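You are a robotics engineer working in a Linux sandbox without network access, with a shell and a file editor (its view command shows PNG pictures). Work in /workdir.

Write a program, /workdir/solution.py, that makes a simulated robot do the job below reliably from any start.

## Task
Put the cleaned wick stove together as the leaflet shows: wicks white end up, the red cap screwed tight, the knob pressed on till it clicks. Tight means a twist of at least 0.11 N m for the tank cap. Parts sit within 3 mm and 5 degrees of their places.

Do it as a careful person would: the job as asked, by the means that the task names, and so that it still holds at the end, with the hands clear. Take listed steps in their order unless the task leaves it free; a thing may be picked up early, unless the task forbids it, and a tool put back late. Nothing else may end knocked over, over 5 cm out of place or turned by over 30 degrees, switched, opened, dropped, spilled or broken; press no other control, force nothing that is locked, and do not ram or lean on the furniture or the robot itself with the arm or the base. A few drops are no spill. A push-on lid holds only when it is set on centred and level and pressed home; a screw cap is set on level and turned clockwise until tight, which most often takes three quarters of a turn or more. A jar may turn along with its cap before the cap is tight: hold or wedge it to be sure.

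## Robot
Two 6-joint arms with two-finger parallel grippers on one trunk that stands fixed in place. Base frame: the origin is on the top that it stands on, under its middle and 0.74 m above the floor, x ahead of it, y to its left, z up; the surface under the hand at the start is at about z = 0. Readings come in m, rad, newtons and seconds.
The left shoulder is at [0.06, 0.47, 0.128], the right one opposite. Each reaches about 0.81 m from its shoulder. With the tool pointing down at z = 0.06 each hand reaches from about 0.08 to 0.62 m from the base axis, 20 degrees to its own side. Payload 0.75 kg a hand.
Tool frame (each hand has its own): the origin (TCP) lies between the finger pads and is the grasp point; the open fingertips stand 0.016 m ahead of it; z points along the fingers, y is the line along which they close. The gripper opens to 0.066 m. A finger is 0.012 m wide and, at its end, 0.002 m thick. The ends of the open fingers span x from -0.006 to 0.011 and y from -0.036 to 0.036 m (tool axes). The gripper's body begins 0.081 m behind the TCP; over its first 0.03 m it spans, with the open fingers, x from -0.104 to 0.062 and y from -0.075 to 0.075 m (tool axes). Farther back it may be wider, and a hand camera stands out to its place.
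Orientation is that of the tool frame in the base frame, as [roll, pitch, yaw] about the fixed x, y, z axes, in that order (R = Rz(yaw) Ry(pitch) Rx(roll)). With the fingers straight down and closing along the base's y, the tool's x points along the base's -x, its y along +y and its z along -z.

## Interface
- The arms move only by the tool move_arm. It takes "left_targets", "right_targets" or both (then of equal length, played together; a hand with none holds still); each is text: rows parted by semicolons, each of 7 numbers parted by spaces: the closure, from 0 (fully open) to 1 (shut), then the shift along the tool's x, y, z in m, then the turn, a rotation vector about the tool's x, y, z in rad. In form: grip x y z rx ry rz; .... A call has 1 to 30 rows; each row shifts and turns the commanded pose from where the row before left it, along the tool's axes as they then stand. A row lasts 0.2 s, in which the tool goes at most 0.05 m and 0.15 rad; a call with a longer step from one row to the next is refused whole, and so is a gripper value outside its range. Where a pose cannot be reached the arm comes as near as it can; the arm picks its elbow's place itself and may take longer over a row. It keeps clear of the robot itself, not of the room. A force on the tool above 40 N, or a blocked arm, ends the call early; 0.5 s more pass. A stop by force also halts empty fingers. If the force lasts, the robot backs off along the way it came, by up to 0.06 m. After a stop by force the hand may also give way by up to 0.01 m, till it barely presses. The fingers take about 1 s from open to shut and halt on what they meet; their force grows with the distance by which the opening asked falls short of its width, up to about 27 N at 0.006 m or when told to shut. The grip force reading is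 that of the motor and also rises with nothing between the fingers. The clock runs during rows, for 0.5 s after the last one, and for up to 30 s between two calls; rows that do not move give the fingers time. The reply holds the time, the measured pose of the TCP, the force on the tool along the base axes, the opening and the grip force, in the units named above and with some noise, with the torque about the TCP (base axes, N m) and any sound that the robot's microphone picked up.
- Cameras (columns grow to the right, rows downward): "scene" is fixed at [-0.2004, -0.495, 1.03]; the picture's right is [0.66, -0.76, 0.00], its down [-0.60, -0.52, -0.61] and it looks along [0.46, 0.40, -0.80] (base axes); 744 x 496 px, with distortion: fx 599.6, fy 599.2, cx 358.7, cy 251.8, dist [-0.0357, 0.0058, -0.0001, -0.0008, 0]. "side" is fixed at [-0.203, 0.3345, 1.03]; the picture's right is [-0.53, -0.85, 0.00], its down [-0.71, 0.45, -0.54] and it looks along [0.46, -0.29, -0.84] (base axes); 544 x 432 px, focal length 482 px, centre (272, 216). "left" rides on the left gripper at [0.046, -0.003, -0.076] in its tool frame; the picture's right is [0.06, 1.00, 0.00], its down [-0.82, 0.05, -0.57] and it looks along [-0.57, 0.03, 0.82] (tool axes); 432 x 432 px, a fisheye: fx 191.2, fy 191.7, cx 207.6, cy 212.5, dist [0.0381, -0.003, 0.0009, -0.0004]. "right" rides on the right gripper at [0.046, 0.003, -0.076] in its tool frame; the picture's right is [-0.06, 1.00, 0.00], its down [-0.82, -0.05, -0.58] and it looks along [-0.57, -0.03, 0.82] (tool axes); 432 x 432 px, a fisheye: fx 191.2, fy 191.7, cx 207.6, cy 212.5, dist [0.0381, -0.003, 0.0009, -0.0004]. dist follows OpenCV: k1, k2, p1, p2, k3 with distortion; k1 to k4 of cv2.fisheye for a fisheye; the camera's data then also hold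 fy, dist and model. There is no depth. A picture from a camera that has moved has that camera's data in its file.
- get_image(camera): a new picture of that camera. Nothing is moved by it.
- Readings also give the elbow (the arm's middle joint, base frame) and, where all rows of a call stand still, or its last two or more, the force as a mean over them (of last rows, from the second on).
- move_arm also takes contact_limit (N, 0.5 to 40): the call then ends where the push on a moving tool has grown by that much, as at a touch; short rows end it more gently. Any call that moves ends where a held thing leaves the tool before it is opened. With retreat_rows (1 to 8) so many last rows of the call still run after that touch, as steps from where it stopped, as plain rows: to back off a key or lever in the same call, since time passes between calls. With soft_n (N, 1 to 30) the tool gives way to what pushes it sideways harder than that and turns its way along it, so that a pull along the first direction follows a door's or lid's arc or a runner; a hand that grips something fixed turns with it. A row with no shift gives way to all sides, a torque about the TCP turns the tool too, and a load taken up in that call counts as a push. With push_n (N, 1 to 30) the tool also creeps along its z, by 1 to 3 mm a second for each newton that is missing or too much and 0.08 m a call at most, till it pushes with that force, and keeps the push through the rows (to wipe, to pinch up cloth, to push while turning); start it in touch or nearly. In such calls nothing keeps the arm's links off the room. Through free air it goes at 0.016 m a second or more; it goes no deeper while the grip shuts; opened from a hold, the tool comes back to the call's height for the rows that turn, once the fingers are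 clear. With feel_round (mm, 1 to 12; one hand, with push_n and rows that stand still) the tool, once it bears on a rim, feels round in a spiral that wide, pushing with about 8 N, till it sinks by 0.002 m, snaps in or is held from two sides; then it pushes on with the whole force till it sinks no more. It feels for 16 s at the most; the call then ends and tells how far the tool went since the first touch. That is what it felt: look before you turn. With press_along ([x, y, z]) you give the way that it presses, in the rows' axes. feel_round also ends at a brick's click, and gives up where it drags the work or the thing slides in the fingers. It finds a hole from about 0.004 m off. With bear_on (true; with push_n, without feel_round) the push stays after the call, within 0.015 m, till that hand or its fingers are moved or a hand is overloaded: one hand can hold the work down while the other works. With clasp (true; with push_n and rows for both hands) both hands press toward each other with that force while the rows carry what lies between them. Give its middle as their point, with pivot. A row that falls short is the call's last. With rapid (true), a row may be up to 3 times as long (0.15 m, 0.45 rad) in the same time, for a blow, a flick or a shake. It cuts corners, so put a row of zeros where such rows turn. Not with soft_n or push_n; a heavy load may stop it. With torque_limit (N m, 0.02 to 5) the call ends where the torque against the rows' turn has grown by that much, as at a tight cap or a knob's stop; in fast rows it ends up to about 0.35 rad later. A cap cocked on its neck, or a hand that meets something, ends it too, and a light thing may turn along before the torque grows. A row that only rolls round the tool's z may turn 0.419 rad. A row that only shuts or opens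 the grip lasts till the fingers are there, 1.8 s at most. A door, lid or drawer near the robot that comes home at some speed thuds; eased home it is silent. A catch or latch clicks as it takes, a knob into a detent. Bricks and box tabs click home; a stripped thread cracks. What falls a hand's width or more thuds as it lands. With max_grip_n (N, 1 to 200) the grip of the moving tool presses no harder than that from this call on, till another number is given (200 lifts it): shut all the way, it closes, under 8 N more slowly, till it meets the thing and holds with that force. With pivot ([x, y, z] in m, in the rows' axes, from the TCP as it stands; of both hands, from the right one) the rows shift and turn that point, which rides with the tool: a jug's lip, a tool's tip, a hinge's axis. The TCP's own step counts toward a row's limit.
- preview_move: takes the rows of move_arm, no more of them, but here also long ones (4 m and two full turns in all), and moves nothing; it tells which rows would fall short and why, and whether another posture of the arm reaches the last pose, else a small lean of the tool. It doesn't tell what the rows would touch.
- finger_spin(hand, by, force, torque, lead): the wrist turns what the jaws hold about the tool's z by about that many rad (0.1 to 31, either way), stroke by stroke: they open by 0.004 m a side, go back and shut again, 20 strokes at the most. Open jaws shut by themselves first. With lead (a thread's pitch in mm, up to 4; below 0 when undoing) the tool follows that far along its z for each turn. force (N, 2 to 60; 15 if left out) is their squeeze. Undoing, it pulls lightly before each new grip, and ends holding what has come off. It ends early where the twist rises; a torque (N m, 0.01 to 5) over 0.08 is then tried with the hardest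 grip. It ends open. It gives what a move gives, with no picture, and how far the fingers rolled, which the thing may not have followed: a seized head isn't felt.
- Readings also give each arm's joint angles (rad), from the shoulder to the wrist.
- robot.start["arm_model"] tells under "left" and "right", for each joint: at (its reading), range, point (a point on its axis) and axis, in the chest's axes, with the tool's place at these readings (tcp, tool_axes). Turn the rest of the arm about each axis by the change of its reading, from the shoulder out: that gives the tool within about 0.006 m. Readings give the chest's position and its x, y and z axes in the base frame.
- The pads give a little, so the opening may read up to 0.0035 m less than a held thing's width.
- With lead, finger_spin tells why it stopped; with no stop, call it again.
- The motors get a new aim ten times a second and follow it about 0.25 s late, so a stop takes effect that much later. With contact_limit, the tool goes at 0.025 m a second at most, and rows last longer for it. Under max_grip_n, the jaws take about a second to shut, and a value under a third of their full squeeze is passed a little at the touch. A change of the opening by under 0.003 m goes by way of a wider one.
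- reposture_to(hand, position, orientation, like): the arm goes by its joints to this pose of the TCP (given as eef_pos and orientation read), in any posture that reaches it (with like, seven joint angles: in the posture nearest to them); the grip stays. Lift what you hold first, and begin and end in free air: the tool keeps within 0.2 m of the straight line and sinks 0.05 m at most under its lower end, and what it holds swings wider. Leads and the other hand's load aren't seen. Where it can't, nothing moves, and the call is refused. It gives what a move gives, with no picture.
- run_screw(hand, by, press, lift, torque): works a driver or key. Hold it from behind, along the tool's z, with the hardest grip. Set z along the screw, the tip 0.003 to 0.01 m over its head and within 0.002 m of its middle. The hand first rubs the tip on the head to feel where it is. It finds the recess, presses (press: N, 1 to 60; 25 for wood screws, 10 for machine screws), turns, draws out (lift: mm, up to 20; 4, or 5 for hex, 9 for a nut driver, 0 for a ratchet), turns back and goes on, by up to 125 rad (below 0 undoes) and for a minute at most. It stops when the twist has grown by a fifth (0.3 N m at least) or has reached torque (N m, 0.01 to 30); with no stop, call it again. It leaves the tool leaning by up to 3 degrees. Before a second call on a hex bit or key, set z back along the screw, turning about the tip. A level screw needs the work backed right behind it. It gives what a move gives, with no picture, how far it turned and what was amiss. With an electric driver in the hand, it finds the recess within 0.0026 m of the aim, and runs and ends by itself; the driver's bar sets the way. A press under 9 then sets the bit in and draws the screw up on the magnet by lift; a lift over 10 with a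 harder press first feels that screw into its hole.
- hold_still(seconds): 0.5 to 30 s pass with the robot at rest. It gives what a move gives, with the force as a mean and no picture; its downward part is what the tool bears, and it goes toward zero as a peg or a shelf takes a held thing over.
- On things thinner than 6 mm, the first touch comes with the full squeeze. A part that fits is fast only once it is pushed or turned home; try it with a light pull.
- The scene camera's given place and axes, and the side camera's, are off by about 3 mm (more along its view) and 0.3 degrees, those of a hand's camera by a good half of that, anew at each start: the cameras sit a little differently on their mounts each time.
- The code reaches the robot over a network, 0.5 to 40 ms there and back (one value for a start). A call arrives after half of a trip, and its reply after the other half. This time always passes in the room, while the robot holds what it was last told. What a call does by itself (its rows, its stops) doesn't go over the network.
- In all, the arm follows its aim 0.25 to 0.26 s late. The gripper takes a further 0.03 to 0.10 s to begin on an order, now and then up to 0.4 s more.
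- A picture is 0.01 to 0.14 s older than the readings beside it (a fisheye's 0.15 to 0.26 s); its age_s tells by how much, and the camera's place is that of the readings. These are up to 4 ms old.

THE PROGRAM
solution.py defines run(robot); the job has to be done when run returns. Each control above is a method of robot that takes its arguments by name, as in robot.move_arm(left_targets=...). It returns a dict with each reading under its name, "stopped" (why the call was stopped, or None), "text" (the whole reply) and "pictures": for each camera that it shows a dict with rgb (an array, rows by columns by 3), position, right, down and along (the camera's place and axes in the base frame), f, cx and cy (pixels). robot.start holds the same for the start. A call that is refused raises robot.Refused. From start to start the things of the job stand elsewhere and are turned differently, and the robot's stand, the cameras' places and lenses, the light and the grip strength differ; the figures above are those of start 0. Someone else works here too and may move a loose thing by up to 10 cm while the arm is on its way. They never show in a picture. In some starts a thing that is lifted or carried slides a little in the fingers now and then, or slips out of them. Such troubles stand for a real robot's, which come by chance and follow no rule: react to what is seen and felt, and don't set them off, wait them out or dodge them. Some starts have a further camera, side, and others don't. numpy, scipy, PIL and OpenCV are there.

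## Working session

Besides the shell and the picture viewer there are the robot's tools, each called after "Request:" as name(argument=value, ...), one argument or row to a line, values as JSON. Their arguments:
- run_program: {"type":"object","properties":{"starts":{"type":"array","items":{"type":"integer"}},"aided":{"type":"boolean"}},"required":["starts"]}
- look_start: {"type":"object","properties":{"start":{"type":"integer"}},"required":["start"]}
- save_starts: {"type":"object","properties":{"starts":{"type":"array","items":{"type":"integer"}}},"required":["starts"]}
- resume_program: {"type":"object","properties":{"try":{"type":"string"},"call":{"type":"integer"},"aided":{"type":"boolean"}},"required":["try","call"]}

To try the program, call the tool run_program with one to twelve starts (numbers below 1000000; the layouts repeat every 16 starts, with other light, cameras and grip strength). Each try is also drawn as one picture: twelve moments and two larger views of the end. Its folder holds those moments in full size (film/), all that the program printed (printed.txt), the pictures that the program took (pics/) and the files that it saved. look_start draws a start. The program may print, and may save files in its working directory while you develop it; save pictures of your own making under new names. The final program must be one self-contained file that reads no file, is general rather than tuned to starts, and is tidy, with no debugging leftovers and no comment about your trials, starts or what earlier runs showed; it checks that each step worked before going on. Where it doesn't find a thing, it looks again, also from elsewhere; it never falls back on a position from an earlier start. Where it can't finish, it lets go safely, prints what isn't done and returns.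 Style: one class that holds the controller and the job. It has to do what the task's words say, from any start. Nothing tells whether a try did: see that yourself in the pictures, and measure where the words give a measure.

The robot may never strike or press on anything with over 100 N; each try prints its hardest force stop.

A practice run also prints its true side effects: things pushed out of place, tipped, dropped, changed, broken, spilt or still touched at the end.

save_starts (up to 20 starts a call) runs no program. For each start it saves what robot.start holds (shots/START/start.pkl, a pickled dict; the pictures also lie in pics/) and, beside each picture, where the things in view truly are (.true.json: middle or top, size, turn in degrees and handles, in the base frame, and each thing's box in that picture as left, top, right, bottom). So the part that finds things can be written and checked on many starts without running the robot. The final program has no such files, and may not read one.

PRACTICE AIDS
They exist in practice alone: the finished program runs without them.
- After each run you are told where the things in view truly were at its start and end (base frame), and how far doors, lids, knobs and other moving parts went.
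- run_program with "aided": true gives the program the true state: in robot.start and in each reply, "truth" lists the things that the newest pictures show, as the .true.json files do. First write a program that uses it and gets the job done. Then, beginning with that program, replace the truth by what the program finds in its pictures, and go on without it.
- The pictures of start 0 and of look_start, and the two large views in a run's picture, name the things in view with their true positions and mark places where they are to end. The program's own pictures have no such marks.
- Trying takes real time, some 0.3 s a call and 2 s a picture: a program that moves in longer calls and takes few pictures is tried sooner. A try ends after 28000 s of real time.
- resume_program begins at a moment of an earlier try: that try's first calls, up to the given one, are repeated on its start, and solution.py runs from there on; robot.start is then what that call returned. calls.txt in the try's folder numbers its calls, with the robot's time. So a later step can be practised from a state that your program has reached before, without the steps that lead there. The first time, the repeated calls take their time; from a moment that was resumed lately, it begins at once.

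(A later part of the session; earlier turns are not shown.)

Request:
run_program(
  starts=[65,66,67,72,73,76,77,81,93,70,74,79],
  aided=true,
)

```text
start 65: the program ran to its end; ended at 1135 s after 932 calls; force stops 0; side effects: none; picture: runs/022_start65/film.png
truly, at the start (base frame, m): fuel strainer middle [0.222, 0.455, 0.009], turned 112.0 degrees; burner ring middle [0.236, -0.471, 0.024], turned -88.0 degrees; stove wick middle [0.263, 0.367, 0.038], turned -90.0 degrees; stove wick middle [0.263, 0.332, 0.038], turned -90.0 degrees; stove wick middle [0.263, 0.297, 0.038], turned -90.0 degrees; stove wick middle [0.263, 0.262, 0.038], turned -90.0 degrees; stove wick middle [0.263, 0.227, 0.038], turned -90.0 degrees; stove wick middle [0.263, 0.192, 0.038], turned -90.0 degrees; stove wick middle [0.263, 0.157, 0.038], turned -90.0 degrees; stove wick middle [0.263, 0.122, 0.038], turned -90.0 degrees; inner sleeve middle [0.134, -0.161, 0.035], turned 99.0 degrees; middle sleeve middle [0.424, -0.488, 0.047], turned -88.0 degrees; outer sleeve middle [0.408, -0.332, 0.054], turned -88.0 degrees; flame spreader middle [0.188, -0.308, 0.018], turned -88.0 degrees; pot stand middle [0.413, 0.245, 0.02], turned -90.0 degrees; tank cap middle [0.222, 0.247, 0.013], turned -18.0 degrees
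truly, at the end (base frame, m): fuel strainer middle [0.238, -0.114, 0.073], turned -85.0 degrees; burner ring middle [0.336, -0.075, 0.128], turned -45.0 degrees; stove wick middle [0.315, -0.032, 0.114], turned -178.0 degrees; stove wick middle [0.29, -0.057, 0.114], turned -133.0 degrees; stove wick middle [0.353, -0.032, 0.114], turned -90.0 degrees; stove wick middle [0.29, -0.095, 0.114], turned -75.0 degrees; stove wick middle [0.379, -0.057, 0.114], turned -75.0 degrees; stove wick middle [0.316, -0.12, 0.114], turned -74.0 degrees; stove wick middle [0.379, -0.093, 0.114], turned -74.0 degrees; inner sleeve middle [0.336, -0.074, 0.147], turned 85.0 degrees; middle sleeve middle [0.336, -0.075, 0.155], turned -27.0 degrees; outer sleeve middle [0.335, -0.075, 0.162], turned -43.0 degrees; flame spreader middle [0.335, -0.074, 0.188], turned 33.0 degrees; pot stand middle [0.343, -0.076, 0.216], turned -90.0 degrees; tank cap middle [0.238, -0.113, 0.08], turned -78.0 degrees; wick knob middle [0.237, -0.039, 0.091], turned -179.0 degrees
Trying again: the spreader is not where it was.
The stove is put together.

start 66: the program ran to its end; ended at 1106 s after 945 calls; force stops 0; side effects: none; picture: runs/022_start66/film.png
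truly, at the start (base frame, m): fuel strainer middle [0.226, 0.37, 0.013], turned -164.0 degrees; burner ring middle [0.239, -0.475, 0.024], turned -87.0 degrees; stove wick middle [0.263, 0.367, 0.038], turned -90.0 degrees; stove wick middle [0.263, 0.332, 0.038], turned -90.0 degrees; stove wick middle [0.263, 0.297, 0.038], turned -90.0 degrees; stove wick middle [0.263, 0.262, 0.038], turned -90.0 degrees; stove wick middle [0.263, 0.227, 0.038], turned -90.0 degrees; stove wick middle [0.263, 0.192, 0.038], turned -90.0 degrees; stove wick middle [0.263, 0.157, 0.038], turned -90.0 degrees; stove wick middle [0.263, 0.122, 0.038], turned -90.0 degrees; inner sleeve middle [0.278, -0.309, 0.039], turned -87.0 degrees; middle sleeve middle [0.427, -0.487, 0.047], turned -87.0 degrees; outer sleeve middle [0.408, -0.332, 0.054], turned -87.0 degrees; flame spreader middle [0.12, -0.149, 0.014], turned 70.0 degrees; pot stand middle [0.413, 0.245, 0.02], turned -90.0 degrees; tank cap middle [0.21, 0.245, 0.013], turned -90.0 degrees
truly, at the end (base frame, m): fuel strainer middle [0.238, -0.116, 0.073], turned 76.0 degrees; burner ring middle [0.335, -0.076, 0.128], turned -44.0 degrees; stove wick middle [0.316, -0.033, 0.114], turned -179.0 degrees; stove wick middle [0.289, -0.059, 0.114], turned -89.0 degrees; stove wick middle [0.352, -0.032, 0.114], turned -90.0 degrees; stove wick middle [0.29, -0.096, 0.114], turned -75.0 degrees; stove wick middle [0.379, -0.058, 0.114], turned -73.0 degrees; stove wick middle [0.317, -0.121, 0.114], turned -59.0 degrees; stove wick middle [0.379, -0.095, 0.114], turned -60.0 degrees; stove wick middle [0.354, -0.12, 0.114], turned -59.0 degrees; inner sleeve middle [0.335, -0.076, 0.147], turned -55.0 degrees; middle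 sleeve middle [0.335, -0.077, 0.155], turned -70.0 degrees; outer sleeve middle [0.335, -0.077, 0.162], turned -40.0 degrees; flame spreader middle [0.336, -0.076, 0.188], turned 70.0 degrees; pot stand middle [0.344, -0.076, 0.216], turned -89.0 degrees; tank cap middle [0.238, -0.116, 0.08], turned -164.0 degrees
Trying again: the spreader is not where it was.
The stove is put together.

start 67: the program ran to its end; ended at 1055 s after 905 calls; force stops 0; side effects: none; picture: runs/022_start67/film.png
truly, at the start (base frame, m): fuel strainer middle [0.135, 0.236, 0.009], turned -169.0 degrees; burner ring middle [0.246, -0.493, 0.024], turned -94.0 degrees; stove wick middle [0.263, 0.368, 0.038], turned -90.0 degrees; stove wick middle [0.263, 0.333, 0.038], turned -90.0 degrees; stove wick middle [0.263, 0.298, 0.038], turned -90.0 degrees; stove wick middle [0.263, 0.263, 0.038], turned -90.0 degrees; stove wick middle [0.263, 0.228, 0.038], turned -90.0 degrees; stove wick middle [0.263, 0.193, 0.038], turned -90.0 degrees; stove wick middle [0.263, 0.158, 0.038], turned -90.0 degrees; stove wick middle [0.263, 0.123, 0.038], turned -90.0 degrees; inner sleeve middle [0.306, -0.333, 0.039], turned -94.0 degrees; middle sleeve middle [0.431, -0.528, 0.047], turned -94.0 degrees; outer sleeve middle [0.431, -0.372, 0.054], turned -94.0 degrees; flame spreader middle [0.137, -0.161, 0.014], turned -46.0 degrees; pot stand middle [0.413, 0.245, 0.02], turned -90.0 degrees; tank cap middle [0.21, 0.245, 0.013], turned -90.0 degrees
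truly, at the end (base frame, m): fuel strainer middle [0.239, -0.114, 0.073], turned 179.0 degrees; burner ring middle [0.336, -0.075, 0.128], turned -44.0 degrees; stove wick middle [0.316, -0.032, 0.114], turned -180.0 degrees; stove wick middle [0.29, -0.058, 0.114], turned -89.0 degrees; stove wick middle [0.353, -0.032, 0.114], turned -86.0 degrees; stove wick middle [0.291, -0.095, 0.114], turned -75.0 degrees; stove wick middle [0.379, -0.057, 0.114], turned -75.0 degrees; stove wick middle [0.317, -0.12, 0.114], turned -59.0 degrees; stove wick middle [0.38, -0.094, 0.114], turned -59.0 degrees; inner sleeve middle [0.336, -0.076, 0.147], turned -62.0 degrees; middle sleeve middle [0.336, -0.076, 0.155], turned -64.0 degrees; outer sleeve middle [0.335, -0.076, 0.162], turned -49.0 degrees; flame spreader middle [0.335, -0.076, 0.188], turned -61.0 degrees; pot stand middle [0.345, -0.075, 0.216], turned -89.0 degrees; tank cap middle [0.238, -0.114, 0.08], turned -164.0 degrees; wick knob middle [0.237, -0.04, 0.091], turned -179.0 degrees
The stove is put together.

start 72: the program ran to its end; ended at 1069 s after 920 calls; force stops 0; side effects: none; picture: runs/022_start72/film.png
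truly, at the start (base frame, m): fuel strainer middle [0.28, 0.467, 0.009], turned -74.0 degrees; burner ring middle [0.229, -0.433, 0.024], turned 84.0 degrees; stove wick middle [0.263, 0.368, 0.038], turned -90.0 degrees; stove wick middle [0.263, 0.333, 0.038], turned -90.0 degrees; stove wick middle [0.263, 0.298, 0.038], turned -90.0 degrees; stove wick middle [0.263, 0.263, 0.038], turned -90.0 degrees; stove wick middle [0.263, 0.228, 0.038], turned -90.0 degrees; stove wick middle [0.263, 0.193, 0.038], turned -90.0 degrees; stove wick middle [0.263, 0.158, 0.038], turned -90.0 degrees; stove wick middle [0.263, 0.123, 0.038], turned -90.0 degrees; inner sleeve middle [0.292, -0.296, 0.039], turned -95.0 degrees; middle sleeve middle [0.415, -0.493, 0.047], turned -95.0 degrees; outer sleeve middle [0.417, -0.337, 0.054], turned -95.0 degrees; flame spreader middle [0.2, -0.289, 0.018], turned -95.0 degrees; pot stand middle [0.413, 0.245, 0.02], turned -90.0 degrees; tank cap middle [0.21, 0.245, 0.013], turned -90.0 degrees
truly, at the end (base frame, m): fuel strainer middle [0.238, -0.112, 0.073], turned -167.0 degrees; burner ring middle [0.336, -0.074, 0.128], turned 135.0 degrees; stove wick middle [0.317, -0.031, 0.114], turned 179.0 degrees; stove wick middle [0.291, -0.056, 0.114], turned -91.0 degrees; stove wick middle [0.353, -0.03, 0.114], turned -92.0 degrees; stove wick middle [0.291, -0.093, 0.114], turned -75.0 degrees; stove wick middle [0.379, -0.057, 0.114], turned -74.0 degrees; stove wick middle [0.317, -0.119, 0.114], turned -75.0 degrees; stove wick middle [0.353, -0.119, 0.114], turned -60.0 degrees; inner sleeve middle [0.336, -0.074, 0.147], turned -66.0 degrees; middle sleeve middle [0.336, -0.075, 0.155], turned -66.0 degrees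; outer sleeve middle [0.335, -0.075, 0.162], turned -50.0 degrees; flame spreader middle [0.337, -0.075, 0.188], turned -81.0 degrees; pot stand middle [0.33, -0.084, 0.216], turned 150.0 degrees; tank cap middle [0.238, -0.112, 0.08], turned -166.0 degrees; wick knob middle [0.238, -0.037, 0.091], turned 179.0 degrees
The stove is put together.

start 73: the program ran to its end; ended at 1101 s after 926 calls; force stops 0; side effects: none; picture: runs/022_start73/film.png
truly, at the start (base frame, m): fuel strainer middle [0.303, 0.46, 0.009], turned 31.0 degrees; burner ring middle [0.267, -0.49, 0.024], turned -89.0 degrees; stove wick middle [0.244, 0.361, 0.038], turned -90.0 degrees; stove wick middle [0.244, 0.326, 0.038], turned -90.0 degrees; stove wick middle [0.244, 0.291, 0.038], turned -90.0 degrees; stove wick middle [0.243, 0.256, 0.038], turned -90.0 degrees; stove wick middle [0.243, 0.221, 0.038], turned -90.0 degrees; stove wick middle [0.243, 0.186, 0.038], turned -90.0 degrees; stove wick middle [0.243, 0.151, 0.038], turned -90.0 degrees; stove wick middle [0.243, 0.116, 0.038], turned -90.0 degrees; inner sleeve middle [0.136, 0.017, 0.035], turned -81.0 degrees; middle sleeve middle [0.455, -0.508, 0.047], turned -89.0 degrees; outer sleeve middle [0.44, -0.352, 0.054], turned -89.0 degrees; flame spreader middle [0.219, -0.328, 0.018], turned -89.0 degrees; pot stand middle [0.393, 0.238, 0.02], turned -90.0 degrees; tank cap middle [0.19, 0.239, 0.013], turned -90.0 degrees
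truly, at the end (base frame, m): fuel strainer middle [0.238, -0.116, 0.073], turned -59.0 degrees; burner ring middle [0.336, -0.076, 0.128], turned -44.0 degrees; stove wick middle [0.315, -0.033, 0.114], turned -179.0 degrees; stove wick middle [0.289, -0.059, 0.114], turned -90.0 degrees; stove wick middle [0.352, -0.032, 0.114], turned -89.0 degrees; stove wick middle [0.291, -0.097, 0.114], turned -74.0 degrees; stove wick middle [0.378, -0.057, 0.114], turned -75.0 degrees; stove wick middle [0.317, -0.122, 0.114], turned -59.0 degrees; stove wick middle [0.379, -0.094, 0.114], turned -58.0 degrees; stove wick middle [0.354, -0.121, 0.114], turned -58.0 degrees; inner sleeve middle [0.335, -0.076, 0.147], turned -94.0 degrees; middle sleeve middle [0.336, -0.076, 0.155], turned -57.0 degrees; outer sleeve middle [0.336, -0.075, 0.162], turned -41.0 degrees; flame spreader middle [0.334, -0.076, 0.188], turned -72.0 degrees; pot stand middle [0.344, -0.076, 0.216], turned -89.0 degrees; tank cap middle [0.238, -0.116, 0.08], turned -164.0 degrees
The stove is put together.

start 76: the program ran to its end; ended at 1184 s after 1045 calls; force stops 0; side effects: none; picture: runs/022_start76/film.png
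truly, at the start (base frame, m): fuel strainer middle [0.025, 0.319, 0.009], turned 90.0 degrees; burner ring middle [0.242, -0.5, 0.024], turned -89.0 degrees; stove wick middle [0.263, 0.367, 0.038], turned -90.0 degrees; stove wick middle [0.263, 0.332, 0.038], turned -90.0 degrees; stove wick middle [0.263, 0.297, 0.038], turned -90.0 degrees; stove wick middle [0.263, 0.262, 0.038], turned -90.0 degrees; stove wick middle [0.263, 0.227, 0.038], turned -90.0 degrees; stove wick middle [0.263, 0.192, 0.038], turned -90.0 degrees; stove wick middle [0.263, 0.157, 0.038], turned -90.0 degrees; stove wick middle [0.263, 0.122, 0.038], turned -90.0 degrees; inner sleeve middle [0.287, -0.335, 0.039], turned -89.0 degrees; middle sleeve middle [0.429, -0.519, 0.047], turned -89.0 degrees; outer sleeve middle [0.415, -0.363, 0.054], turned -89.0 degrees; flame spreader middle [0.195, -0.337, 0.018], turned -89.0 degrees; pot stand middle [0.413, 0.245, 0.02], turned -90.0 degrees; tank cap middle [0.21, 0.245, 0.013], turned -90.0 degrees
truly, at the end (base frame, m): fuel strainer middle [0.238, -0.115, 0.073], turned -14.0 degrees; burner ring middle [0.336, -0.076, 0.128], turned -44.0 degrees; stove wick middle [0.316, -0.033, 0.114], turned -180.0 degrees; stove wick middle [0.29, -0.059, 0.114], turned -134.0 degrees; stove wick middle [0.352, -0.032, 0.114], turned -89.0 degrees; stove wick middle [0.291, -0.096, 0.114], turned -89.0 degrees; stove wick middle [0.378, -0.057, 0.114], turned -74.0 degrees; stove wick middle [0.317, -0.121, 0.114], turned -59.0 degrees; stove wick middle [0.38, -0.094, 0.114], turned -60.0 degrees; stove wick middle [0.354, -0.12, 0.114], turned -59.0 degrees; inner sleeve middle [0.335, -0.075, 0.147], turned -59.0 degrees; middle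 sleeve middle [0.336, -0.075, 0.155], turned -58.0 degrees; outer sleeve middle [0.336, -0.075, 0.162], turned -43.0 degrees; flame spreader middle [0.335, -0.074, 0.188], turned -85.0 degrees; pot stand middle [0.344, -0.076, 0.216], turned -89.0 degrees; tank cap middle [0.238, -0.115, 0.08], turned -165.0 degrees
Trying again: the spreader slipped out of the fingers.
The stove is put together.

start 77: the program ran to its end; ended at 1076 s after 939 calls; force stops 0; side effects: none; picture: runs/022_start77/film.png
truly, at the start (base frame, m): fuel strainer middle [0.132, 0.321, 0.009], turned -49.0 degrees; burner ring middle [0.241, -0.48, 0.024], turned -85.0 degrees; stove wick middle [0.263, 0.368, 0.038], turned -90.0 degrees; stove wick middle [0.263, 0.333, 0.038], turned -90.0 degrees; stove wick middle [0.263, 0.298, 0.038], turned -90.0 degrees; stove wick middle [0.263, 0.263, 0.038], turned -90.0 degrees; stove wick middle [0.263, 0.228, 0.038], turned -90.0 degrees; stove wick middle [0.263, 0.193, 0.038], turned -90.0 degrees; stove wick middle [0.263, 0.158, 0.038], turned -90.0 degrees; stove wick middle [0.263, 0.123, 0.038], turned -90.0 degrees; inner sleeve middle [0.124, -0.118, 0.035], turned 86.0 degrees; middle sleeve middle [0.429, -0.486, 0.047], turned -85.0 degrees; outer sleeve middle [0.405, -0.332, 0.054], turned -85.0 degrees; flame spreader middle [0.25, -0.326, 0.018], turned 143.0 degrees; pot stand middle [0.413, 0.245, 0.02], turned -90.0 degrees; tank cap middle [0.21, 0.245, 0.013], turned -90.0 degrees
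truly, at the end (base frame, m): fuel strainer middle [0.238, -0.114, 0.073], turned 167.0 degrees; burner ring middle [0.336, -0.074, 0.128], turned -45.0 degrees; stove wick middle [0.316, -0.031, 0.114], turned -179.0 degrees; stove wick middle [0.29, -0.057, 0.114], turned -90.0 degrees; stove wick middle [0.353, -0.031, 0.114], turned -90.0 degrees; stove wick middle [0.29, -0.094, 0.114], turned -75.0 degrees; stove wick middle [0.379, -0.057, 0.114], turned -76.0 degrees; stove wick middle [0.316, -0.12, 0.114], turned -59.0 degrees; stove wick middle [0.379, -0.094, 0.114], turned -60.0 degrees; stove wick middle [0.353, -0.12, 0.114], turned -59.0 degrees; inner sleeve middle [0.336, -0.074, 0.147], turned 73.0 degrees; middle sleeve middle [0.335, -0.075, 0.155], turned -69.0 degrees; outer sleeve middle [0.336, -0.075, 0.162], turned -39.0 degrees; flame spreader middle [0.336, -0.073, 0.188], turned 174.0 degrees; pot stand middle [0.33, -0.083, 0.216], turned 150.0 degrees; tank cap middle [0.238, -0.113, 0.08], turned -150.0 degrees
The stove is put together.

start 81: the program ran to its end; ended at 1181 s after 990 calls; force stops 0; side effects: none; picture: runs/022_start81/film.png
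truly, at the start (base frame, m): fuel strainer middle [0.222, 0.455, 0.009], turned 112.0 degrees; burner ring middle [0.236, -0.471, 0.024], turned -88.0 degrees; stove wick middle [0.263, 0.367, 0.038], turned -90.0 degrees; stove wick middle [0.263, 0.332, 0.038], turned -90.0 degrees; stove wick middle [0.263, 0.297, 0.038], turned -90.0 degrees; stove wick middle [0.263, 0.262, 0.038], turned -90.0 degrees; stove wick middle [0.263, 0.227, 0.038], turned -90.0 degrees; stove wick middle [0.263, 0.192, 0.038], turned -90.0 degrees; stove wick middle [0.263, 0.157, 0.038], turned -90.0 degrees; stove wick middle [0.263, 0.122, 0.038], turned -90.0 degrees; inner sleeve middle [0.134, -0.161, 0.035], turned 99.0 degrees; middle sleeve middle [0.424, -0.488, 0.047], turned -88.0 degrees; outer sleeve middle [0.408, -0.332, 0.054], turned -88.0 degrees; flame spreader middle [0.188, -0.308, 0.018], turned -88.0 degrees; pot stand middle [0.413, 0.245, 0.02], turned -90.0 degrees; tank cap middle [0.222, 0.247, 0.013], turned -18.0 degrees
truly, at the end (base frame, m): burner ring middle [0.336, -0.075, 0.128], turned -44.0 degrees; stove wick middle [0.291, -0.095, 0.114], turned -74.0 degrees; stove wick middle [0.379, -0.058, 0.114], turned -75.0 degrees; inner sleeve middle [0.336, -0.075, 0.147], turned 85.0 degrees; middle sleeve middle [0.336, -0.076, 0.155], turned -26.0 degrees; outer sleeve middle [0.335, -0.076, 0.162], turned -42.0 degrees; flame spreader middle [0.337, -0.076, 0.188], turned -72.0 degrees; pot stand middle [0.344, -0.076, 0.216], turned -89.0 degrees; tank cap middle [0.238, -0.115, 0.08], turned -92.0 degrees; wick knob middle [0.237, -0.041, 0.091], turned -179.0 degrees; burner tray middle [0.318, -0.405, 0.007], turned -88.0 degrees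; wick tray middle [0.355, 0.246, 0.014], turned -90.0 degrees; stove tank middle [0.335, -0.077, 0.108], turned -89.0 degrees; tier tray middle [0.305, 0.243, -0.103], turned -90.0 degrees
Trying again: the strainer is not where it was.
Trying again: the stand slipped out of the fingers.
The stove is put together.

start 93: the program ran to its end; ended at 1062 s after 923 calls; force stops 0; side effects: none; picture: runs/022_start93/film.png
truly, at the start (base frame, m): fuel strainer middle [0.133, 0.321, 0.009], turned -49.0 degrees; burner ring middle [0.24, -0.48, 0.024], turned -85.0 degrees; stove wick middle [0.263, 0.367, 0.038], turned -90.0 degrees; stove wick middle [0.263, 0.332, 0.038], turned -90.0 degrees; stove wick middle [0.263, 0.297, 0.038], turned -90.0 degrees; stove wick middle [0.263, 0.262, 0.038], turned -90.0 degrees; stove wick middle [0.263, 0.227, 0.038], turned -90.0 degrees; stove wick middle [0.263, 0.192, 0.038], turned -90.0 degrees; stove wick middle [0.263, 0.157, 0.038], turned -90.0 degrees; stove wick middle [0.263, 0.122, 0.038], turned -90.0 degrees; inner sleeve middle [0.124, -0.118, 0.035], turned 86.0 degrees; middle sleeve middle [0.429, -0.487, 0.047], turned -85.0 degrees; outer sleeve middle [0.405, -0.332, 0.054], turned -85.0 degrees; flame spreader middle [0.25, -0.326, 0.018], turned 143.0 degrees; pot stand middle [0.413, 0.245, 0.02], turned -90.0 degrees; tank cap middle [0.21, 0.245, 0.013], turned -90.0 degrees
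truly, at the end (base frame, m): fuel strainer middle [0.239, -0.117, 0.073], turned 165.0 degrees; burner ring middle [0.336, -0.076, 0.128], turned -44.0 degrees; stove wick middle [0.29, -0.06, 0.114], turned -88.0 degrees; stove wick middle [0.352, -0.033, 0.114], turned -88.0 degrees; stove wick middle [0.291, -0.096, 0.114], turned -74.0 degrees; stove wick middle [0.379, -0.057, 0.114], turned -74.0 degrees; stove wick middle [0.317, -0.122, 0.114], turned -74.0 degrees; stove wick middle [0.379, -0.094, 0.114], turned -58.0 degrees; stove wick middle [0.354, -0.121, 0.114], turned -58.0 degrees; inner sleeve middle [0.336, -0.076, 0.147], turned 74.0 degrees; middle sleeve middle [0.336, -0.076, 0.155], turned -69.0 degrees; outer sleeve middle [0.335, -0.076, 0.162], turned -38.0 degrees; flame spreader middle [0.336, -0.076, 0.188], turned 175.0 degrees; pot stand middle [0.344, -0.076, 0.216], turned -89.0 degrees; tank cap middle [0.239, -0.117, 0.08], turned -177.0 degrees; wick knob middle [0.237, -0.043, 0.091], turned -178.0 degrees
The stove is put together.

start 70: the program ran to its end; ended at 1111 s after 951 calls; force stops 0; side effects: none; picture: runs/022_start70/film.png
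truly, at the start (base frame, m): fuel strainer middle [0.304, 0.458, 0.009], turned -61.0 degrees; burner ring middle [0.223, -0.452, 0.024], turned -95.0 degrees; stove wick middle [0.233, 0.355, 0.038], turned -84.0 degrees; stove wick middle [0.236, 0.321, 0.038], turned -84.0 degrees; stove wick middle [0.239, 0.286, 0.038], turned -84.0 degrees; stove wick middle [0.243, 0.251, 0.038], turned -84.0 degrees; stove wick middle [0.246, 0.216, 0.038], turned -84.0 degrees; stove wick middle [0.25, 0.181, 0.038], turned -84.0 degrees; stove wick middle [0.253, 0.146, 0.038], turned -84.0 degrees; stove wick middle [0.256, 0.112, 0.038], turned -84.0 degrees; inner sleeve middle [0.12, -0.081, 0.035], turned 119.0 degrees; middle sleeve middle [0.408, -0.49, 0.047], turned -95.0 degrees; outer sleeve middle [0.409, -0.333, 0.054], turned -95.0 degrees; flame spreader middle [0.192, -0.285, 0.018], turned -95.0 degrees; pot stand middle [0.394, 0.248, 0.02], turned -84.0 degrees; tank cap middle [0.192, 0.228, 0.013], turned -84.0 degrees
truly, at the end (base frame, m): fuel strainer middle [0.238, -0.114, 0.073], turned -164.0 degrees; burner ring middle [0.335, -0.076, 0.128], turned -44.0 degrees; stove wick middle [0.316, -0.031, 0.114], turned -173.0 degrees; stove wick middle [0.29, -0.059, 0.114], turned -83.0 degrees; stove wick middle [0.352, -0.031, 0.114], turned -81.0 degrees; stove wick middle [0.29, -0.095, 0.114], turned -81.0 degrees; stove wick middle [0.378, -0.057, 0.114], turned -80.0 degrees; stove wick middle [0.316, -0.121, 0.114], turned -87.0 degrees; stove wick middle [0.379, -0.094, 0.114], turned -74.0 degrees; stove wick middle [0.353, -0.12, 0.114], turned -52.0 degrees; inner sleeve middle [0.336, -0.076, 0.147], turned 105.0 degrees;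 middle sleeve middle [0.335, -0.076, 0.155], turned -65.0 degrees; outer sleeve middle [0.336, -0.076, 0.162], turned -50.0 degrees; flame spreader middle [0.336, -0.075, 0.188], turned -89.0 degrees; pot stand middle [0.329, -0.084, 0.216], turned 151.0 degrees; tank cap middle [0.238, -0.115, 0.08], turned -149.0 degrees
Trying again: the spreader slipped out of the fingers.
The stove is put together.

start 74: the program ran to its end; ended at 1078 s after 975 calls; force stops 0; side effects: none; picture: runs/022_start74/film.png
truly, at the start (base frame, m): fuel strainer middle [0.065, 0.259, 0.009], turned 109.0 degrees; burner ring middle [0.236, -0.465, 0.024], turned -97.0 degrees; stove wick middle [0.263, 0.367, 0.038], turned -90.0 degrees; stove wick middle [0.263, 0.332, 0.038], turned -90.0 degrees; stove wick middle [0.263, 0.297, 0.038], turned -90.0 degrees; stove wick middle [0.263, 0.262, 0.038], turned -90.0 degrees; stove wick middle [0.263, 0.227, 0.038], turned -90.0 degrees; stove wick middle [0.263, 0.192, 0.038], turned -90.0 degrees; stove wick middle [0.263, 0.157, 0.038], turned -90.0 degrees; stove wick middle [0.263, 0.122, 0.038], turned -90.0 degrees; inner sleeve middle [0.258, -0.293, 0.039], turned -78.0 degrees; middle sleeve middle [0.419, -0.51, 0.047], turned -97.0 degrees; outer sleeve middle [0.427, -0.354, 0.054], turned -97.0 degrees; flame spreader middle [0.109, -0.166, 0.014], turned -25.0 degrees; pot stand middle [0.413, 0.245, 0.02], turned -90.0 degrees; tank cap middle [0.225, 0.243, 0.013], turned -84.0 degrees
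truly, at the end (base frame, m): fuel strainer middle [0.238, -0.114, 0.073], turned 77.0 degrees; burner ring middle [0.335, -0.075, 0.128], turned -44.0 degrees; stove wick middle [0.316, -0.032, 0.114], turned -179.0 degrees; stove wick middle [0.289, -0.058, 0.114], turned -90.0 degrees; stove wick middle [0.352, -0.031, 0.114], turned -90.0 degrees; stove wick middle [0.291, -0.095, 0.114], turned -74.0 degrees; stove wick middle [0.378, -0.057, 0.114], turned -75.0 degrees; stove wick middle [0.317, -0.12, 0.114], turned -75.0 degrees; stove wick middle [0.379, -0.094, 0.114], turned -73.0 degrees; stove wick middle [0.353, -0.12, 0.114], turned -49.0 degrees; inner sleeve middle [0.336, -0.075, 0.147], turned -62.0 degrees; middle sleeve middle [0.336, -0.075, 0.155], turned -66.0 degrees; outer sleeve middle [0.335, -0.075, 0.162], turned -51.0 degrees; flame spreader middle [0.336, -0.074, 0.188], turned -38.0 degrees; pot stand middle [0.33, -0.085, 0.216], turned 151.0 degrees; tank cap middle [0.238, -0.114, 0.08], turned -156.0 degrees
The stove is put together.

start 79: the program ran to its end; ended at 1104 s after 946 calls; force stops 0; side effects: none; picture: runs/022_start79/film.png
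truly, at the start (base frame, m): fuel strainer middle [0.081, 0.117, 0.009], turned 179.0 degrees; burner ring middle [0.271, -0.459, 0.024], turned -90.0 degrees; stove wick middle [0.263, 0.367, 0.038], turned -90.0 degrees; stove wick middle [0.263, 0.332, 0.038], turned -90.0 degrees; stove wick middle [0.263, 0.297, 0.038], turned -90.0 degrees; stove wick middle [0.263, 0.262, 0.038], turned -90.0 degrees; stove wick middle [0.263, 0.227, 0.038], turned -90.0 degrees; stove wick middle [0.263, 0.192, 0.038], turned -90.0 degrees; stove wick middle [0.263, 0.157, 0.038], turned -90.0 degrees; stove wick middle [0.263, 0.122, 0.038], turned -90.0 degrees; inner sleeve middle [0.319, -0.295, 0.039], turned -90.0 degrees; middle sleeve middle [0.458, -0.481, 0.047], turned -90.0 degrees; outer sleeve middle [0.447, -0.325, 0.054], turned -90.0 degrees; flame spreader middle [0.078, -0.243, 0.014], turned -156.0 degrees; pot stand middle [0.413, 0.245, 0.02], turned -90.0 degrees; tank cap middle [0.21, 0.245, 0.013], turned -90.0 degrees
truly, at the end (base frame, m): fuel strainer middle [0.238, -0.115, 0.073], turned 179.0 degrees; burner ring middle [0.335, -0.076, 0.128], turned -44.0 degrees; stove wick middle [0.353, -0.031, 0.114], turned -89.0 degrees; stove wick middle [0.291, -0.096, 0.114], turned -109.0 degrees; stove wick middle [0.379, -0.057, 0.114], turned -74.0 degrees; stove wick middle [0.317, -0.121, 0.114], turned -59.0 degrees; stove wick middle [0.38, -0.094, 0.114], turned -59.0 degrees; stove wick middle [0.354, -0.12, 0.114], turned -58.0 degrees; inner sleeve middle [0.335, -0.075, 0.147], turned -58.0 degrees; middle sleeve middle [0.336, -0.076, 0.155], turned -62.0 degrees; outer sleeve middle [0.335, -0.076, 0.162], turned -44.0 degrees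; flame spreader middle [0.335, -0.075, 0.188], turned 175.0 degrees; pot stand middle [0.344, -0.075, 0.216], turned -89.0 degrees; tank cap middle [0.238, -0.115, 0.08], turned -149.0 degrees; wick knob middle [0.237, -0.04, 0.091], turned -179.0 degrees; burner tray middle [0.355, -0.395, 0.007], turned -90.0 degrees
Trying again: the stand slipped out of the fingers.
The stove is put together.
```

```bash
cd /workdir && python3 dev/ev.py 022 200 | head -120
```

```text
022_start65 st kn ca [304 slid ring -1,-0,1,-0,-9,-0] [307 worst 0.54] ri wi wi wi wi wi wi wi wi in [738 MISHAP the spreader is not where it was] sp mi ou [902 slid stand 4,1,6,-4,1,1] st
022_start66 st kn ca ri wi wi [451 slid wick -2,0,-5,0,-0,0] wi wi wi wi [648 slid wick -1,-0,-3,-0,7,1] wi wi in [745 MISHAP the spreader is not where it was] sp mi ou st
022_start67 st [135 slid knob -1,0,2,2,7,-1] kn ca ri wi wi wi wi wi wi wi wi in sp mi ou st
022_start70 [90 NOTE again] st kn ca ri wi wi wi wi wi [620 slid wick -0,0,-1,1,7,0] wi wi [697 slid wick -1,-0,-4,-0,-0,-0] wi in [766 MISHAP the spreader slipped out of the fingers] [767  stopped in row 3 (righ
022_start72 [91 slid strainer 3,-0,3,-0,10,-1] st kn ca ri wi wi wi wi wi wi wi wi in sp mi ou st
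022_start73 st kn ca ri wi wi wi wi wi wi wi wi in sp mi ou st
022_start74 st kn ca ri [382 NOTE again] wi wi wi wi wi wi wi wi in sp [864 slid middle -0,0,4,-1,1,1] mi [903 slid outer 0,-1,11,2,1,1] ou st
022_start76 [88 NOTE again] [113 NOTE again] [136 NOTE again] st kn ca ri wi wi wi [580 NOTE again] wi wi [692 slid wick 0,-0,-1,0,9,-0] wi wi wi in [852  stopped in row 18 (right hand): the held thing left the t
022_start77 st kn ca ri wi wi wi wi wi wi wi wi in sp mi ou st
022_start79 st kn ca ri wi wi wi wi wi [589 slid wick 0,0,0,1,7,-0] wi wi wi in sp mi ou [884  stopped in row 9 (left hand): the held thing left the tool] [885 MISHAP the stand slipped out of the fingers] st
022_start81 [55 MISHAP the strainer is not where it was] st [153 slid knob -0,-0,0,1,7,0] kn ca ri wi wi wi wi [582 slid wick 2,0,-1,0,7,-1] wi [626 MISHAP the left hand does not get to its place] [626 NOTE again
022_start93 st kn ca ri wi wi wi wi wi wi wi wi in sp mi ou st
```

```bash
cd /workdir && python3 dev/ev.py 022 900 | grep -E "start(70|76|81)"; cat dev/sl.sh; cd dev; ./sl.sh 022_start81 600 660 2>/dev/null | cut -c1-170
```

```text
022_start70 [90 NOTE again] st kn ca ri wi wi wi wi wi [620 slid wick -0,0,-1,1,7,0] wi wi [697 slid wick -1,-0,-4,-0,-0,-0] wi in [766 MISHAP the spreader slipped out of the fingers] [767  stopped in row 3 (right hand): the held thing left the tool] sp mi ou [923 slid stand 2,-1,5,3,0,-1] st
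022_start76 [88 NOTE again] [113 NOTE again] [136 NOTE again] st kn ca ri wi wi wi [580 NOTE again] wi wi [692 slid wick 0,-0,-1,0,9,-0] wi wi wi in [852  stopped in row 18 (right hand): the held thing left the tool heard: thud] [853 MISHAP the spreader slipped out of the fingers] sp mi ou st
022_start81 [55 MISHAP the strainer is not where it was] st [153 slid knob -0,-0,0,1,7,0] kn ca ri wi wi wi wi [582 slid wick 2,0,-1,0,7,-1] wi [626 MISHAP the left hand does not get to its place] [626 NOTE again] wi wi wi in sp mi ou [926  stopped in row 5 (left hand): the held thing left the tool] [927 reposture_to stopped (left hand): the held thing left the tool] [927 MISHAP the stand slipped out of the fingers] st
#!/bin/bash
# sl.sh run a b : log slice without tank fits
awk -v a=$2 -v b=$3 '/^[0-9]+ /{n=$1} n>=a && n<=b' /workdir/runs/$1/say.txt | grep -v "fit tank\|checkpoint" | sed 's/  */ /g; s/ t=[0-9.]*//' | cut -c1-100
603 look left wick
 fit wick s=0.63 n=67 sh=1 chi=1 [0.5 0.8 1.2] [0.2 0.5 0.0]
 fit wick s=0.64 n=67 sh=1 chi=1 [0.6 0.8 1.1] [0.2 0.5 0.1]
603 inhand wick w=9.9 s=0.63 [0.2 -0.8 0.7] [-0.5 0.4 0.1]
603 travel right [207.3 -148.8 275.7] 7 poses 0.0s worst 0.00
606 look right wick
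606 travel left [356.9 -26.7 217.9] 16 poses 0.0s worst 0.00
609 look right wick
611 look left wick
 fit wick s=0.52 n=67 sh=1 chi=1 [-0.6 0.1 -0.6] [1.1 1.2 -0.0]
 fit wick s=0.52 n=67 sh=1 chi=0 [-0.6 0.0 -1.1] [1.4 1.5 0.0]
611 inhand wick w=9.9 s=0.52 [-0.0 -0.8 0.8] [-0.1 1.4 -0.0]
611 at wick [-2.1 0.8 64.7] [0.7 0.9 0.1] F [-3.0 6.7 -2.9]
613 settle 1 . [-0.7 -0.2 -1.9] [-0.3 -0.0 2.1]
615 look left wick
617 look right wick
 fit wick s=0.58 n=30 sh=1 chi=2 [0.2 0.1 0.9] [-0.7 0.2 -0.0]
 fit wick s=0.60 n=29 sh=1 chi=0 [0.6 0.1 1.0] [-0.8 -0.5 -0.0]
617 inhand wick w=9.9 s=0.58 [-0.0 -0.7 0.5] [-0.2 0.9 0.0]
626 MISHAP the left hand does not get to its place
626 at wick [-0.5 -0.3 38.2] [0.3 -0.0 -0.0] F [0.7 -0.6 2.0]
626 NOTE again
629 look left wick
 fit wick s=0.65 n=67 sh=1 chi=0 [-0.0 0.1 0.2] [-0.2 0.3 0.0]
 fit wick s=0.65 n=67 sh=1 chi=0 [-0.0 0.2 0.4] [-0.3 0.2 0.0]
629 inhand wick w=9.9 s=0.65 [-0.0 -0.7 0.5] [-0.2 0.9 0.0]
629 at wick [-0.1 -1.2 55.9] [0.2 -0.1 -0.2] F [-3.5 5.7 -3.2]
631 settle 1 . [-0.5 1.6 -5.2] [-0.3 0.4 0.3]
633 look left wick
635 look right wick
 fit wick s=0.63 n=28 sh=1 chi=1 [-0.0 0.2 0.8] [-0.1 0.3 0.0]
 fit wick s=0.64 n=28 sh=1 chi=0 [0.2 0.1 0.8] [-0.2 -0.1 -0.0]
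635 inhand wick w=9.9 s=0.63 [-0.1 -0.6 0.5] [-0.2 0.8 0.0]
636 settle 1 . [-0.4 0.2 -4.2] [-0.3 -0.0 -0.2]
639 at wick [1.0 -1.4 33.4] [-0.6 -0.3 0.1] F [4.1 -7.1 1.7]
640 at wick [1.2 -1.9 2.7] [-0.5 -0.3 0.0] F [0.0 -1.5 1.3]
642 look left wick
 fit wick s=0.55 n=37 sh=1 chi=0 [-0.4 0.6 1.1] [-0.4 0.1 -0.0]
 fit wick s=0.62 n=37 sh=1 chi=1 [-1.6 2.0 0.2] [1.5 1.9 0.1]
642 inhand wick w=9.9 s=0.62 [0.1 -0.6 0.6] [0.0 2.9 -0.1]
642 at wick [-0.3 0.1 2.5] [1.3 1.2 -0.1] F [0.7 -0.8 1.5]
646 look left wick
648 look right wick
 fit wick s=0.75 n=21 sh=1 chi=0 [0.0 0.2 0.0] [-0.4 0.3 0.0]
 fit wick s=0.75 n=21 sh=1 chi=0 [-0.0 0.2 0.0] [-0.4 0.3 -0.0]
648 at wick [0.0 0.2 -0.1] [0.0 0.0 0.0] F [-3.4 5.5 -2.1]
648 SEATED wick [0.0 0.0 0.0] [0.0 0.0 0.0]
648 ===== wick left tilt 20 cost 0.34 [262.9 334.7 1.9]
648 travel left [262.4 335.6 109.9] 17 poses 0.0s worst 0.00
651 look left wick
 fit wick s=0.57 n=55 sh=1 chi=0 [1.7 1.3 1.2] [-0.2 0.1 -0.0]
 fit wick s=0.56 n=55 sh=1 chi=0 [1.8 1.4 1.3] [-0.2 -0.0 -0.0]
654 settle 2 . [-2.2 1.4 -1.7] [-0.6 -0.6 0.5]
657 look left wick
 fit wick s=0.56 n=80 sh=1 chi=0 [-0.3 0.5 1.0] [0.2 0.0 -0.0]
 fit wick s=0.56 n=80 sh=1 chi=0 [-0.3 0.5 1.0] [0.3 0.0 0.0]
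658 settle 1 . [-1.7 0.3 -0.1] [-0.5 0.5 -1.1]
```

```bash
cd /workdir/dev; ./sl.sh 022_start76 55 175 2>/dev/null | cut -c1-150 | grep -v "look\|fit tank"
```

```text
 fit strainer s=0.81 n=83 sh=1 chi=2 [-1.1 -1.8 -2.6] [-0.0 0.0 0.0]
 fit strainer s=0.81 n=83 sh=1 chi=2 [-1.1 -1.8 -2.6] [-0.0 0.0 0.0]
58 settle 2 . [-2.9 1.3 -0.5] [0.4 -0.1 -0.0]
 fit strainer s=0.82 n=113 sh=1 chi=1 [0.0 -0.4 0.4] [-0.0 0.0 0.0]
 fit strainer s=0.82 n=113 sh=1 chi=0 [0.0 -0.5 0.4] [-0.0 -0.0 0.0]
61 settle 0 . [-0.2 -0.6 0.4] [-0.2 -0.6 0.4]
 fit strainer s=0.82 n=86 sh=1 chi=3 [0.6 -0.2 -0.5] [-0.4 0.4 0.1]
 fit strainer s=0.83 n=83 sh=1 chi=1 [1.0 0.8 -0.3] [3.0 -1.1 0.3]
65 inhand strainer w=24.0 s=0.82 [-0.5 0.4 -0.6] [0.0 -0.3 0.1]
67 travel left [229.1 -111.0 131.1] 33 poses 0.2s worst 0.00
 fit strainer s=0.86 n=84 sh=1 chi=3 [0.7 0.0 0.3] [-0.2 0.3 -0.1]
 fit strainer s=0.87 n=85 sh=1 chi=0 [1.4 0.0 0.6] [-0.5 -2.1 -0.2]
73 inhand strainer w=24.0 s=0.86 [0.0 0.0 -0.4] [-0.1 -0.4 0.1]
73 at strainer [2.7 -1.3 43.0] [-0.7 -0.2 0.2] F [0.0 0.2 0.3]
76 settle 2 . [-1.5 0.1 -3.0] [0.3 0.0 -0.4]
 fit strainer s=0.86 n=0 sh=1 chi=2 [0.2 0.1 0.5] [-0.3 0.0 0.0]
 fit strainer s=0.87 n=0 sh=1 chi=0 [1.0 0.4 0.9] [0.6 -2.4 -0.0]
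80 inhand strainer w=24.0 s=0.86 [0.2 -0.1 -0.6] [-0.1 -0.2 0.1]
82 settle 2 . [-0.1 0.2 -6.4] [-0.1 0.4 -1.1]
85 at strainer [0.3 -1.7 12.4] [-0.3 -0.2 0.0] F [0.4 -6.1 4.0]
86 at strainer [0.4 -2.0 12.4] [-0.8 -0.3 0.0] F [-1.2 5.2 3.8]
 fit strainer s=0.88 n=83 sh=1 chi=0 [0.1 0.0 0.5] [0.1 -0.1 0.0]
 fit strainer s=0.88 n=83 sh=1 chi=0 [0.2 0.0 0.6] [0.0 -0.4 0.0]
88 inhand strainer w=24.0 s=0.88 [0.2 -0.1 -0.7] [-0.1 -0.6 0.1]
88 at strainer [0.3 -1.4 12.3] [-0.5 0.0 0.1] F [-1.1 5.9 2.9]
88 NOTE again
 fit strainer s=0.88 n=84 sh=1 chi=1 [0.0 0.2 0.2] [-0.3 -0.2 0.0]
 fit strainer s=0.89 n=85 sh=1 chi=0 [0.5 0.4 0.3] [0.3 -1.8 -0.0]
91 inhand strainer w=24.0 s=0.88 [0.1 -0.2 -0.9] [-0.1 -0.6 0.1]
91 at strainer [-0.4 -1.8 32.5] [-0.5 0.3 0.0] F [-0.3 -1.7 -0.4]
97 settle 5 . [-1.0 1.7 -7.4] [-0.3 -0.1 -1.0]
 fit strainer s=0.87 n=0 sh=1 chi=1 [0.1 0.0 0.1] [0.2 0.2 0.0]
 fit strainer s=0.89 n=0 sh=1 chi=0 [0.1 0.1 0.2] [0.5 0.3 -0.0]
101 inhand strainer w=24.0 s=0.87 [0.2 -0.3 -0.9] [-0.0 -0.7 0.1]
106 settle 5 . [-0.6 -1.7 -4.4] [0.3 -0.4 0.2]
109 at strainer [0.1 -1.5 12.8] [-0.8 -0.4 0.2] F [-0.1 -5.1 1.7]
110 at strainer [0.8 -1.4 10.9] [-0.8 -0.3 0.2] F [-1.9 1.3 11.4]
 fit strainer s=0.84 n=88 sh=1 chi=6 [-0.3 0.1 1.4] [0.1 -0.1 0.0]
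 fit strainer s=0.88 n=85 sh=1 chi=1 [-0.3 0.2 1.8] [0.3 -0.1 -0.0]
112 inhand strainer w=24.0 s=0.84 [0.3 -0.2 -1.4] [-0.1 -1.1 0.1]
112 at strainer [0.7 -0.9 11.0] [-0.6 0.0 0.2] F [-1.2 0.6 11.1]
113 at strainer [1.0 -1.2 10.9] [-0.8 -0.5 0.3] F [-2.0 6.0 8.8]
113 NOTE again
 fit strainer s=0.89 n=84 sh=1 chi=2 [-0.4 0.4 1.2] [0.1 0.1 -0.0]
 fit strainer s=0.89 n=89 sh=1 chi=0 [-0.4 0.5 1.4] [0.5 0.2 -0.0]
116 inhand strainer w=24.0 s=0.89 [0.1 -0.3 -2.2] [-0.1 -1.2 0.1]
116 at strainer [-0.4 -2.1 32.8] [-0.6 -0.1 0.4] F [0.2 -1.9 -1.9]
120 settle 3 . [0.2 1.9 -7.5] [-0.3 0.6 -1.4]
 fit strainer s=0.87 n=0 sh=1 chi=3 [-0.2 0.0 0.6] [0.5 -0.5 -0.0]
 fit strainer s=0.88 n=0 sh=1 chi=0 [-0.3 0.2 0.7] [1.3 -0.1 0.0]
124 inhand strainer w=24.0 s=0.87 [0.1 -0.2 -2.5] [0.1 -1.8 0.1]
129 settle 5 . [-0.1 0.4 -7.6] [-0.2 0.4 -0.2]
132 at strainer [0.7 -1.3 12.3] [-0.5 -0.5 0.1] F [1.2 -8.5 2.9]
133 at strainer [0.6 -1.2 11.8] [-0.6 -0.5 0.2] F [-1.2 1.5 11.4]
 fit strainer s=0.88 n=84 sh=1 chi=1 [0.0 0.0 0.7] [0.3 0.1 -0.0]
 fit strainer s=0.87 n=86 sh=1 chi=0 [0.0 0.1 0.9] [0.4 0.1 -0.0]
135 inhand strainer w=24.0 s=0.88 [0.2 -0.2 -2.7] [0.2 -1.9 0.2]
135 at strainer [0.6 -0.9 11.7] [-0.4 -0.5 0.2] F [-1.4 2.4 10.6]
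136 at strainer [1.1 -1.6 11.7] [-0.6 -0.5 0.2] F [-1.8 5.6 10.4]
136 NOTE again
 fit strainer s=0.88 n=83 sh=1 chi=1 [-0.3 0.2 1.2] [0.4 0.1 -0.0]
 fit strainer s=0.88 n=84 sh=1 chi=0 [-0.5 0.5 1.4] [1.3 0.6 -0.0]
139 inhand strainer w=24.0 s=0.88 [0.2 -0.1 -3.6] [0.4 -2.3 0.2]
139 at strainer [0.2 -2.1 35.1] [-0.4 -0.0 0.1] F [0.5 -3.9 -1.1]
143 settle 3 . [1.0 0.5 -0.8] [0.1 0.2 -1.0]
 fit strainer s=0.87 n=0 sh=1 chi=2 [-0.1 0.1 -0.7] [-0.0 -0.2 -0.0]
 fit strainer s=0.88 n=0 sh=1 chi=0 [-0.4 0.4 -0.9] [0.8 0.5 -0.0]
147 inhand strainer w=24.0 s=0.87 [-0.1 -0.2 -3.4] [0.5 -2.3 0.3]
151 settle 4 . [0.1 -0.2 -7.0] [-0.3 0.4 -0.4]
154 at strainer [0.9 -0.9 7.9] [-0.2 -0.0 0.1] F [0.9 -8.4 0.9]
155 at strainer [0.7 -1.0 7.9] [-0.1 -0.3 -0.0] F [-0.4 1.0 7.8]
 fit strainer s=0.85 n=84 sh=1 chi=2 [-0.0 0.2 -0.4] [0.2 0.5 -0.0]
 fit strainer s=0.87 n=84 sh=1 chi=1 [-0.1 0.3 -0.5] [0.5 0.8 -0.1]
157 inhand strainer w=24.0 s=0.85 [-0.1 -0.3 -3.2] [0.6 -2.7 0.4]
157 at strainer [0.8 -0.7 7.8] [0.3 -0.0 -0.0] F [-1.1 0.4 8.5]
 fit fingers s=0.43 n=212 sh=1 chi=18 [0.3 0.1 0.2] [0.0 0.1 -0.0]
 fit strainer s=0.60 n=34 sh=1 chi=1 [0.3 -0.1 1.4] [-0.0 0.2 0.0]
 fit strainer s=0.60 n=34 sh=1 chi=0 [0.2 -0.1 1.8] [0.0 0.7 0.0]
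163 at strainer [0.2 -0.1 0.7] [-0.0 0.1 -0.0] F [0.3 -3.2 -1.2]
163 SEATED strainer [0.0 0.0 0.0] [-0.0 -0.0 0.0]
163 ===== knob left tilt 0 cost 0.31 [210.0 161.7 1.9]
163 travel right [80.1 -153.5 193.3] 3 poses 0.0s worst 0.00
164 travel left [214.0 161.7 62.7] 44 poses 0.6s worst 0.00
 fit knob s=0.58 n=78 sh=1 chi=1 [-0.2 -0.6 2.3] [0.0 -0.1 -0.0]
 fit knob s=0.58 n=78 sh=1 chi=1 [-0.2 -0.6 2.4] [0.0 -0.1 -0.0]
169 settle 0 . [-1.2 -0.9 -0.3] [-1.2 -0.9 -0.3]
 fit knob s=0.47 n=109 sh=1 chi=1 [-0.4 -0.3 1.0] [0.1 -0.2 -0.0]
 fit knob s=0.48 n=109 sh=1 chi=1 [-0.4 -0.3 1.0] [0.0 -0.2 0.0]
172 settle 0 . [-0.4 -0.4 0.1] [-0.4 -0.4 0.1]
```

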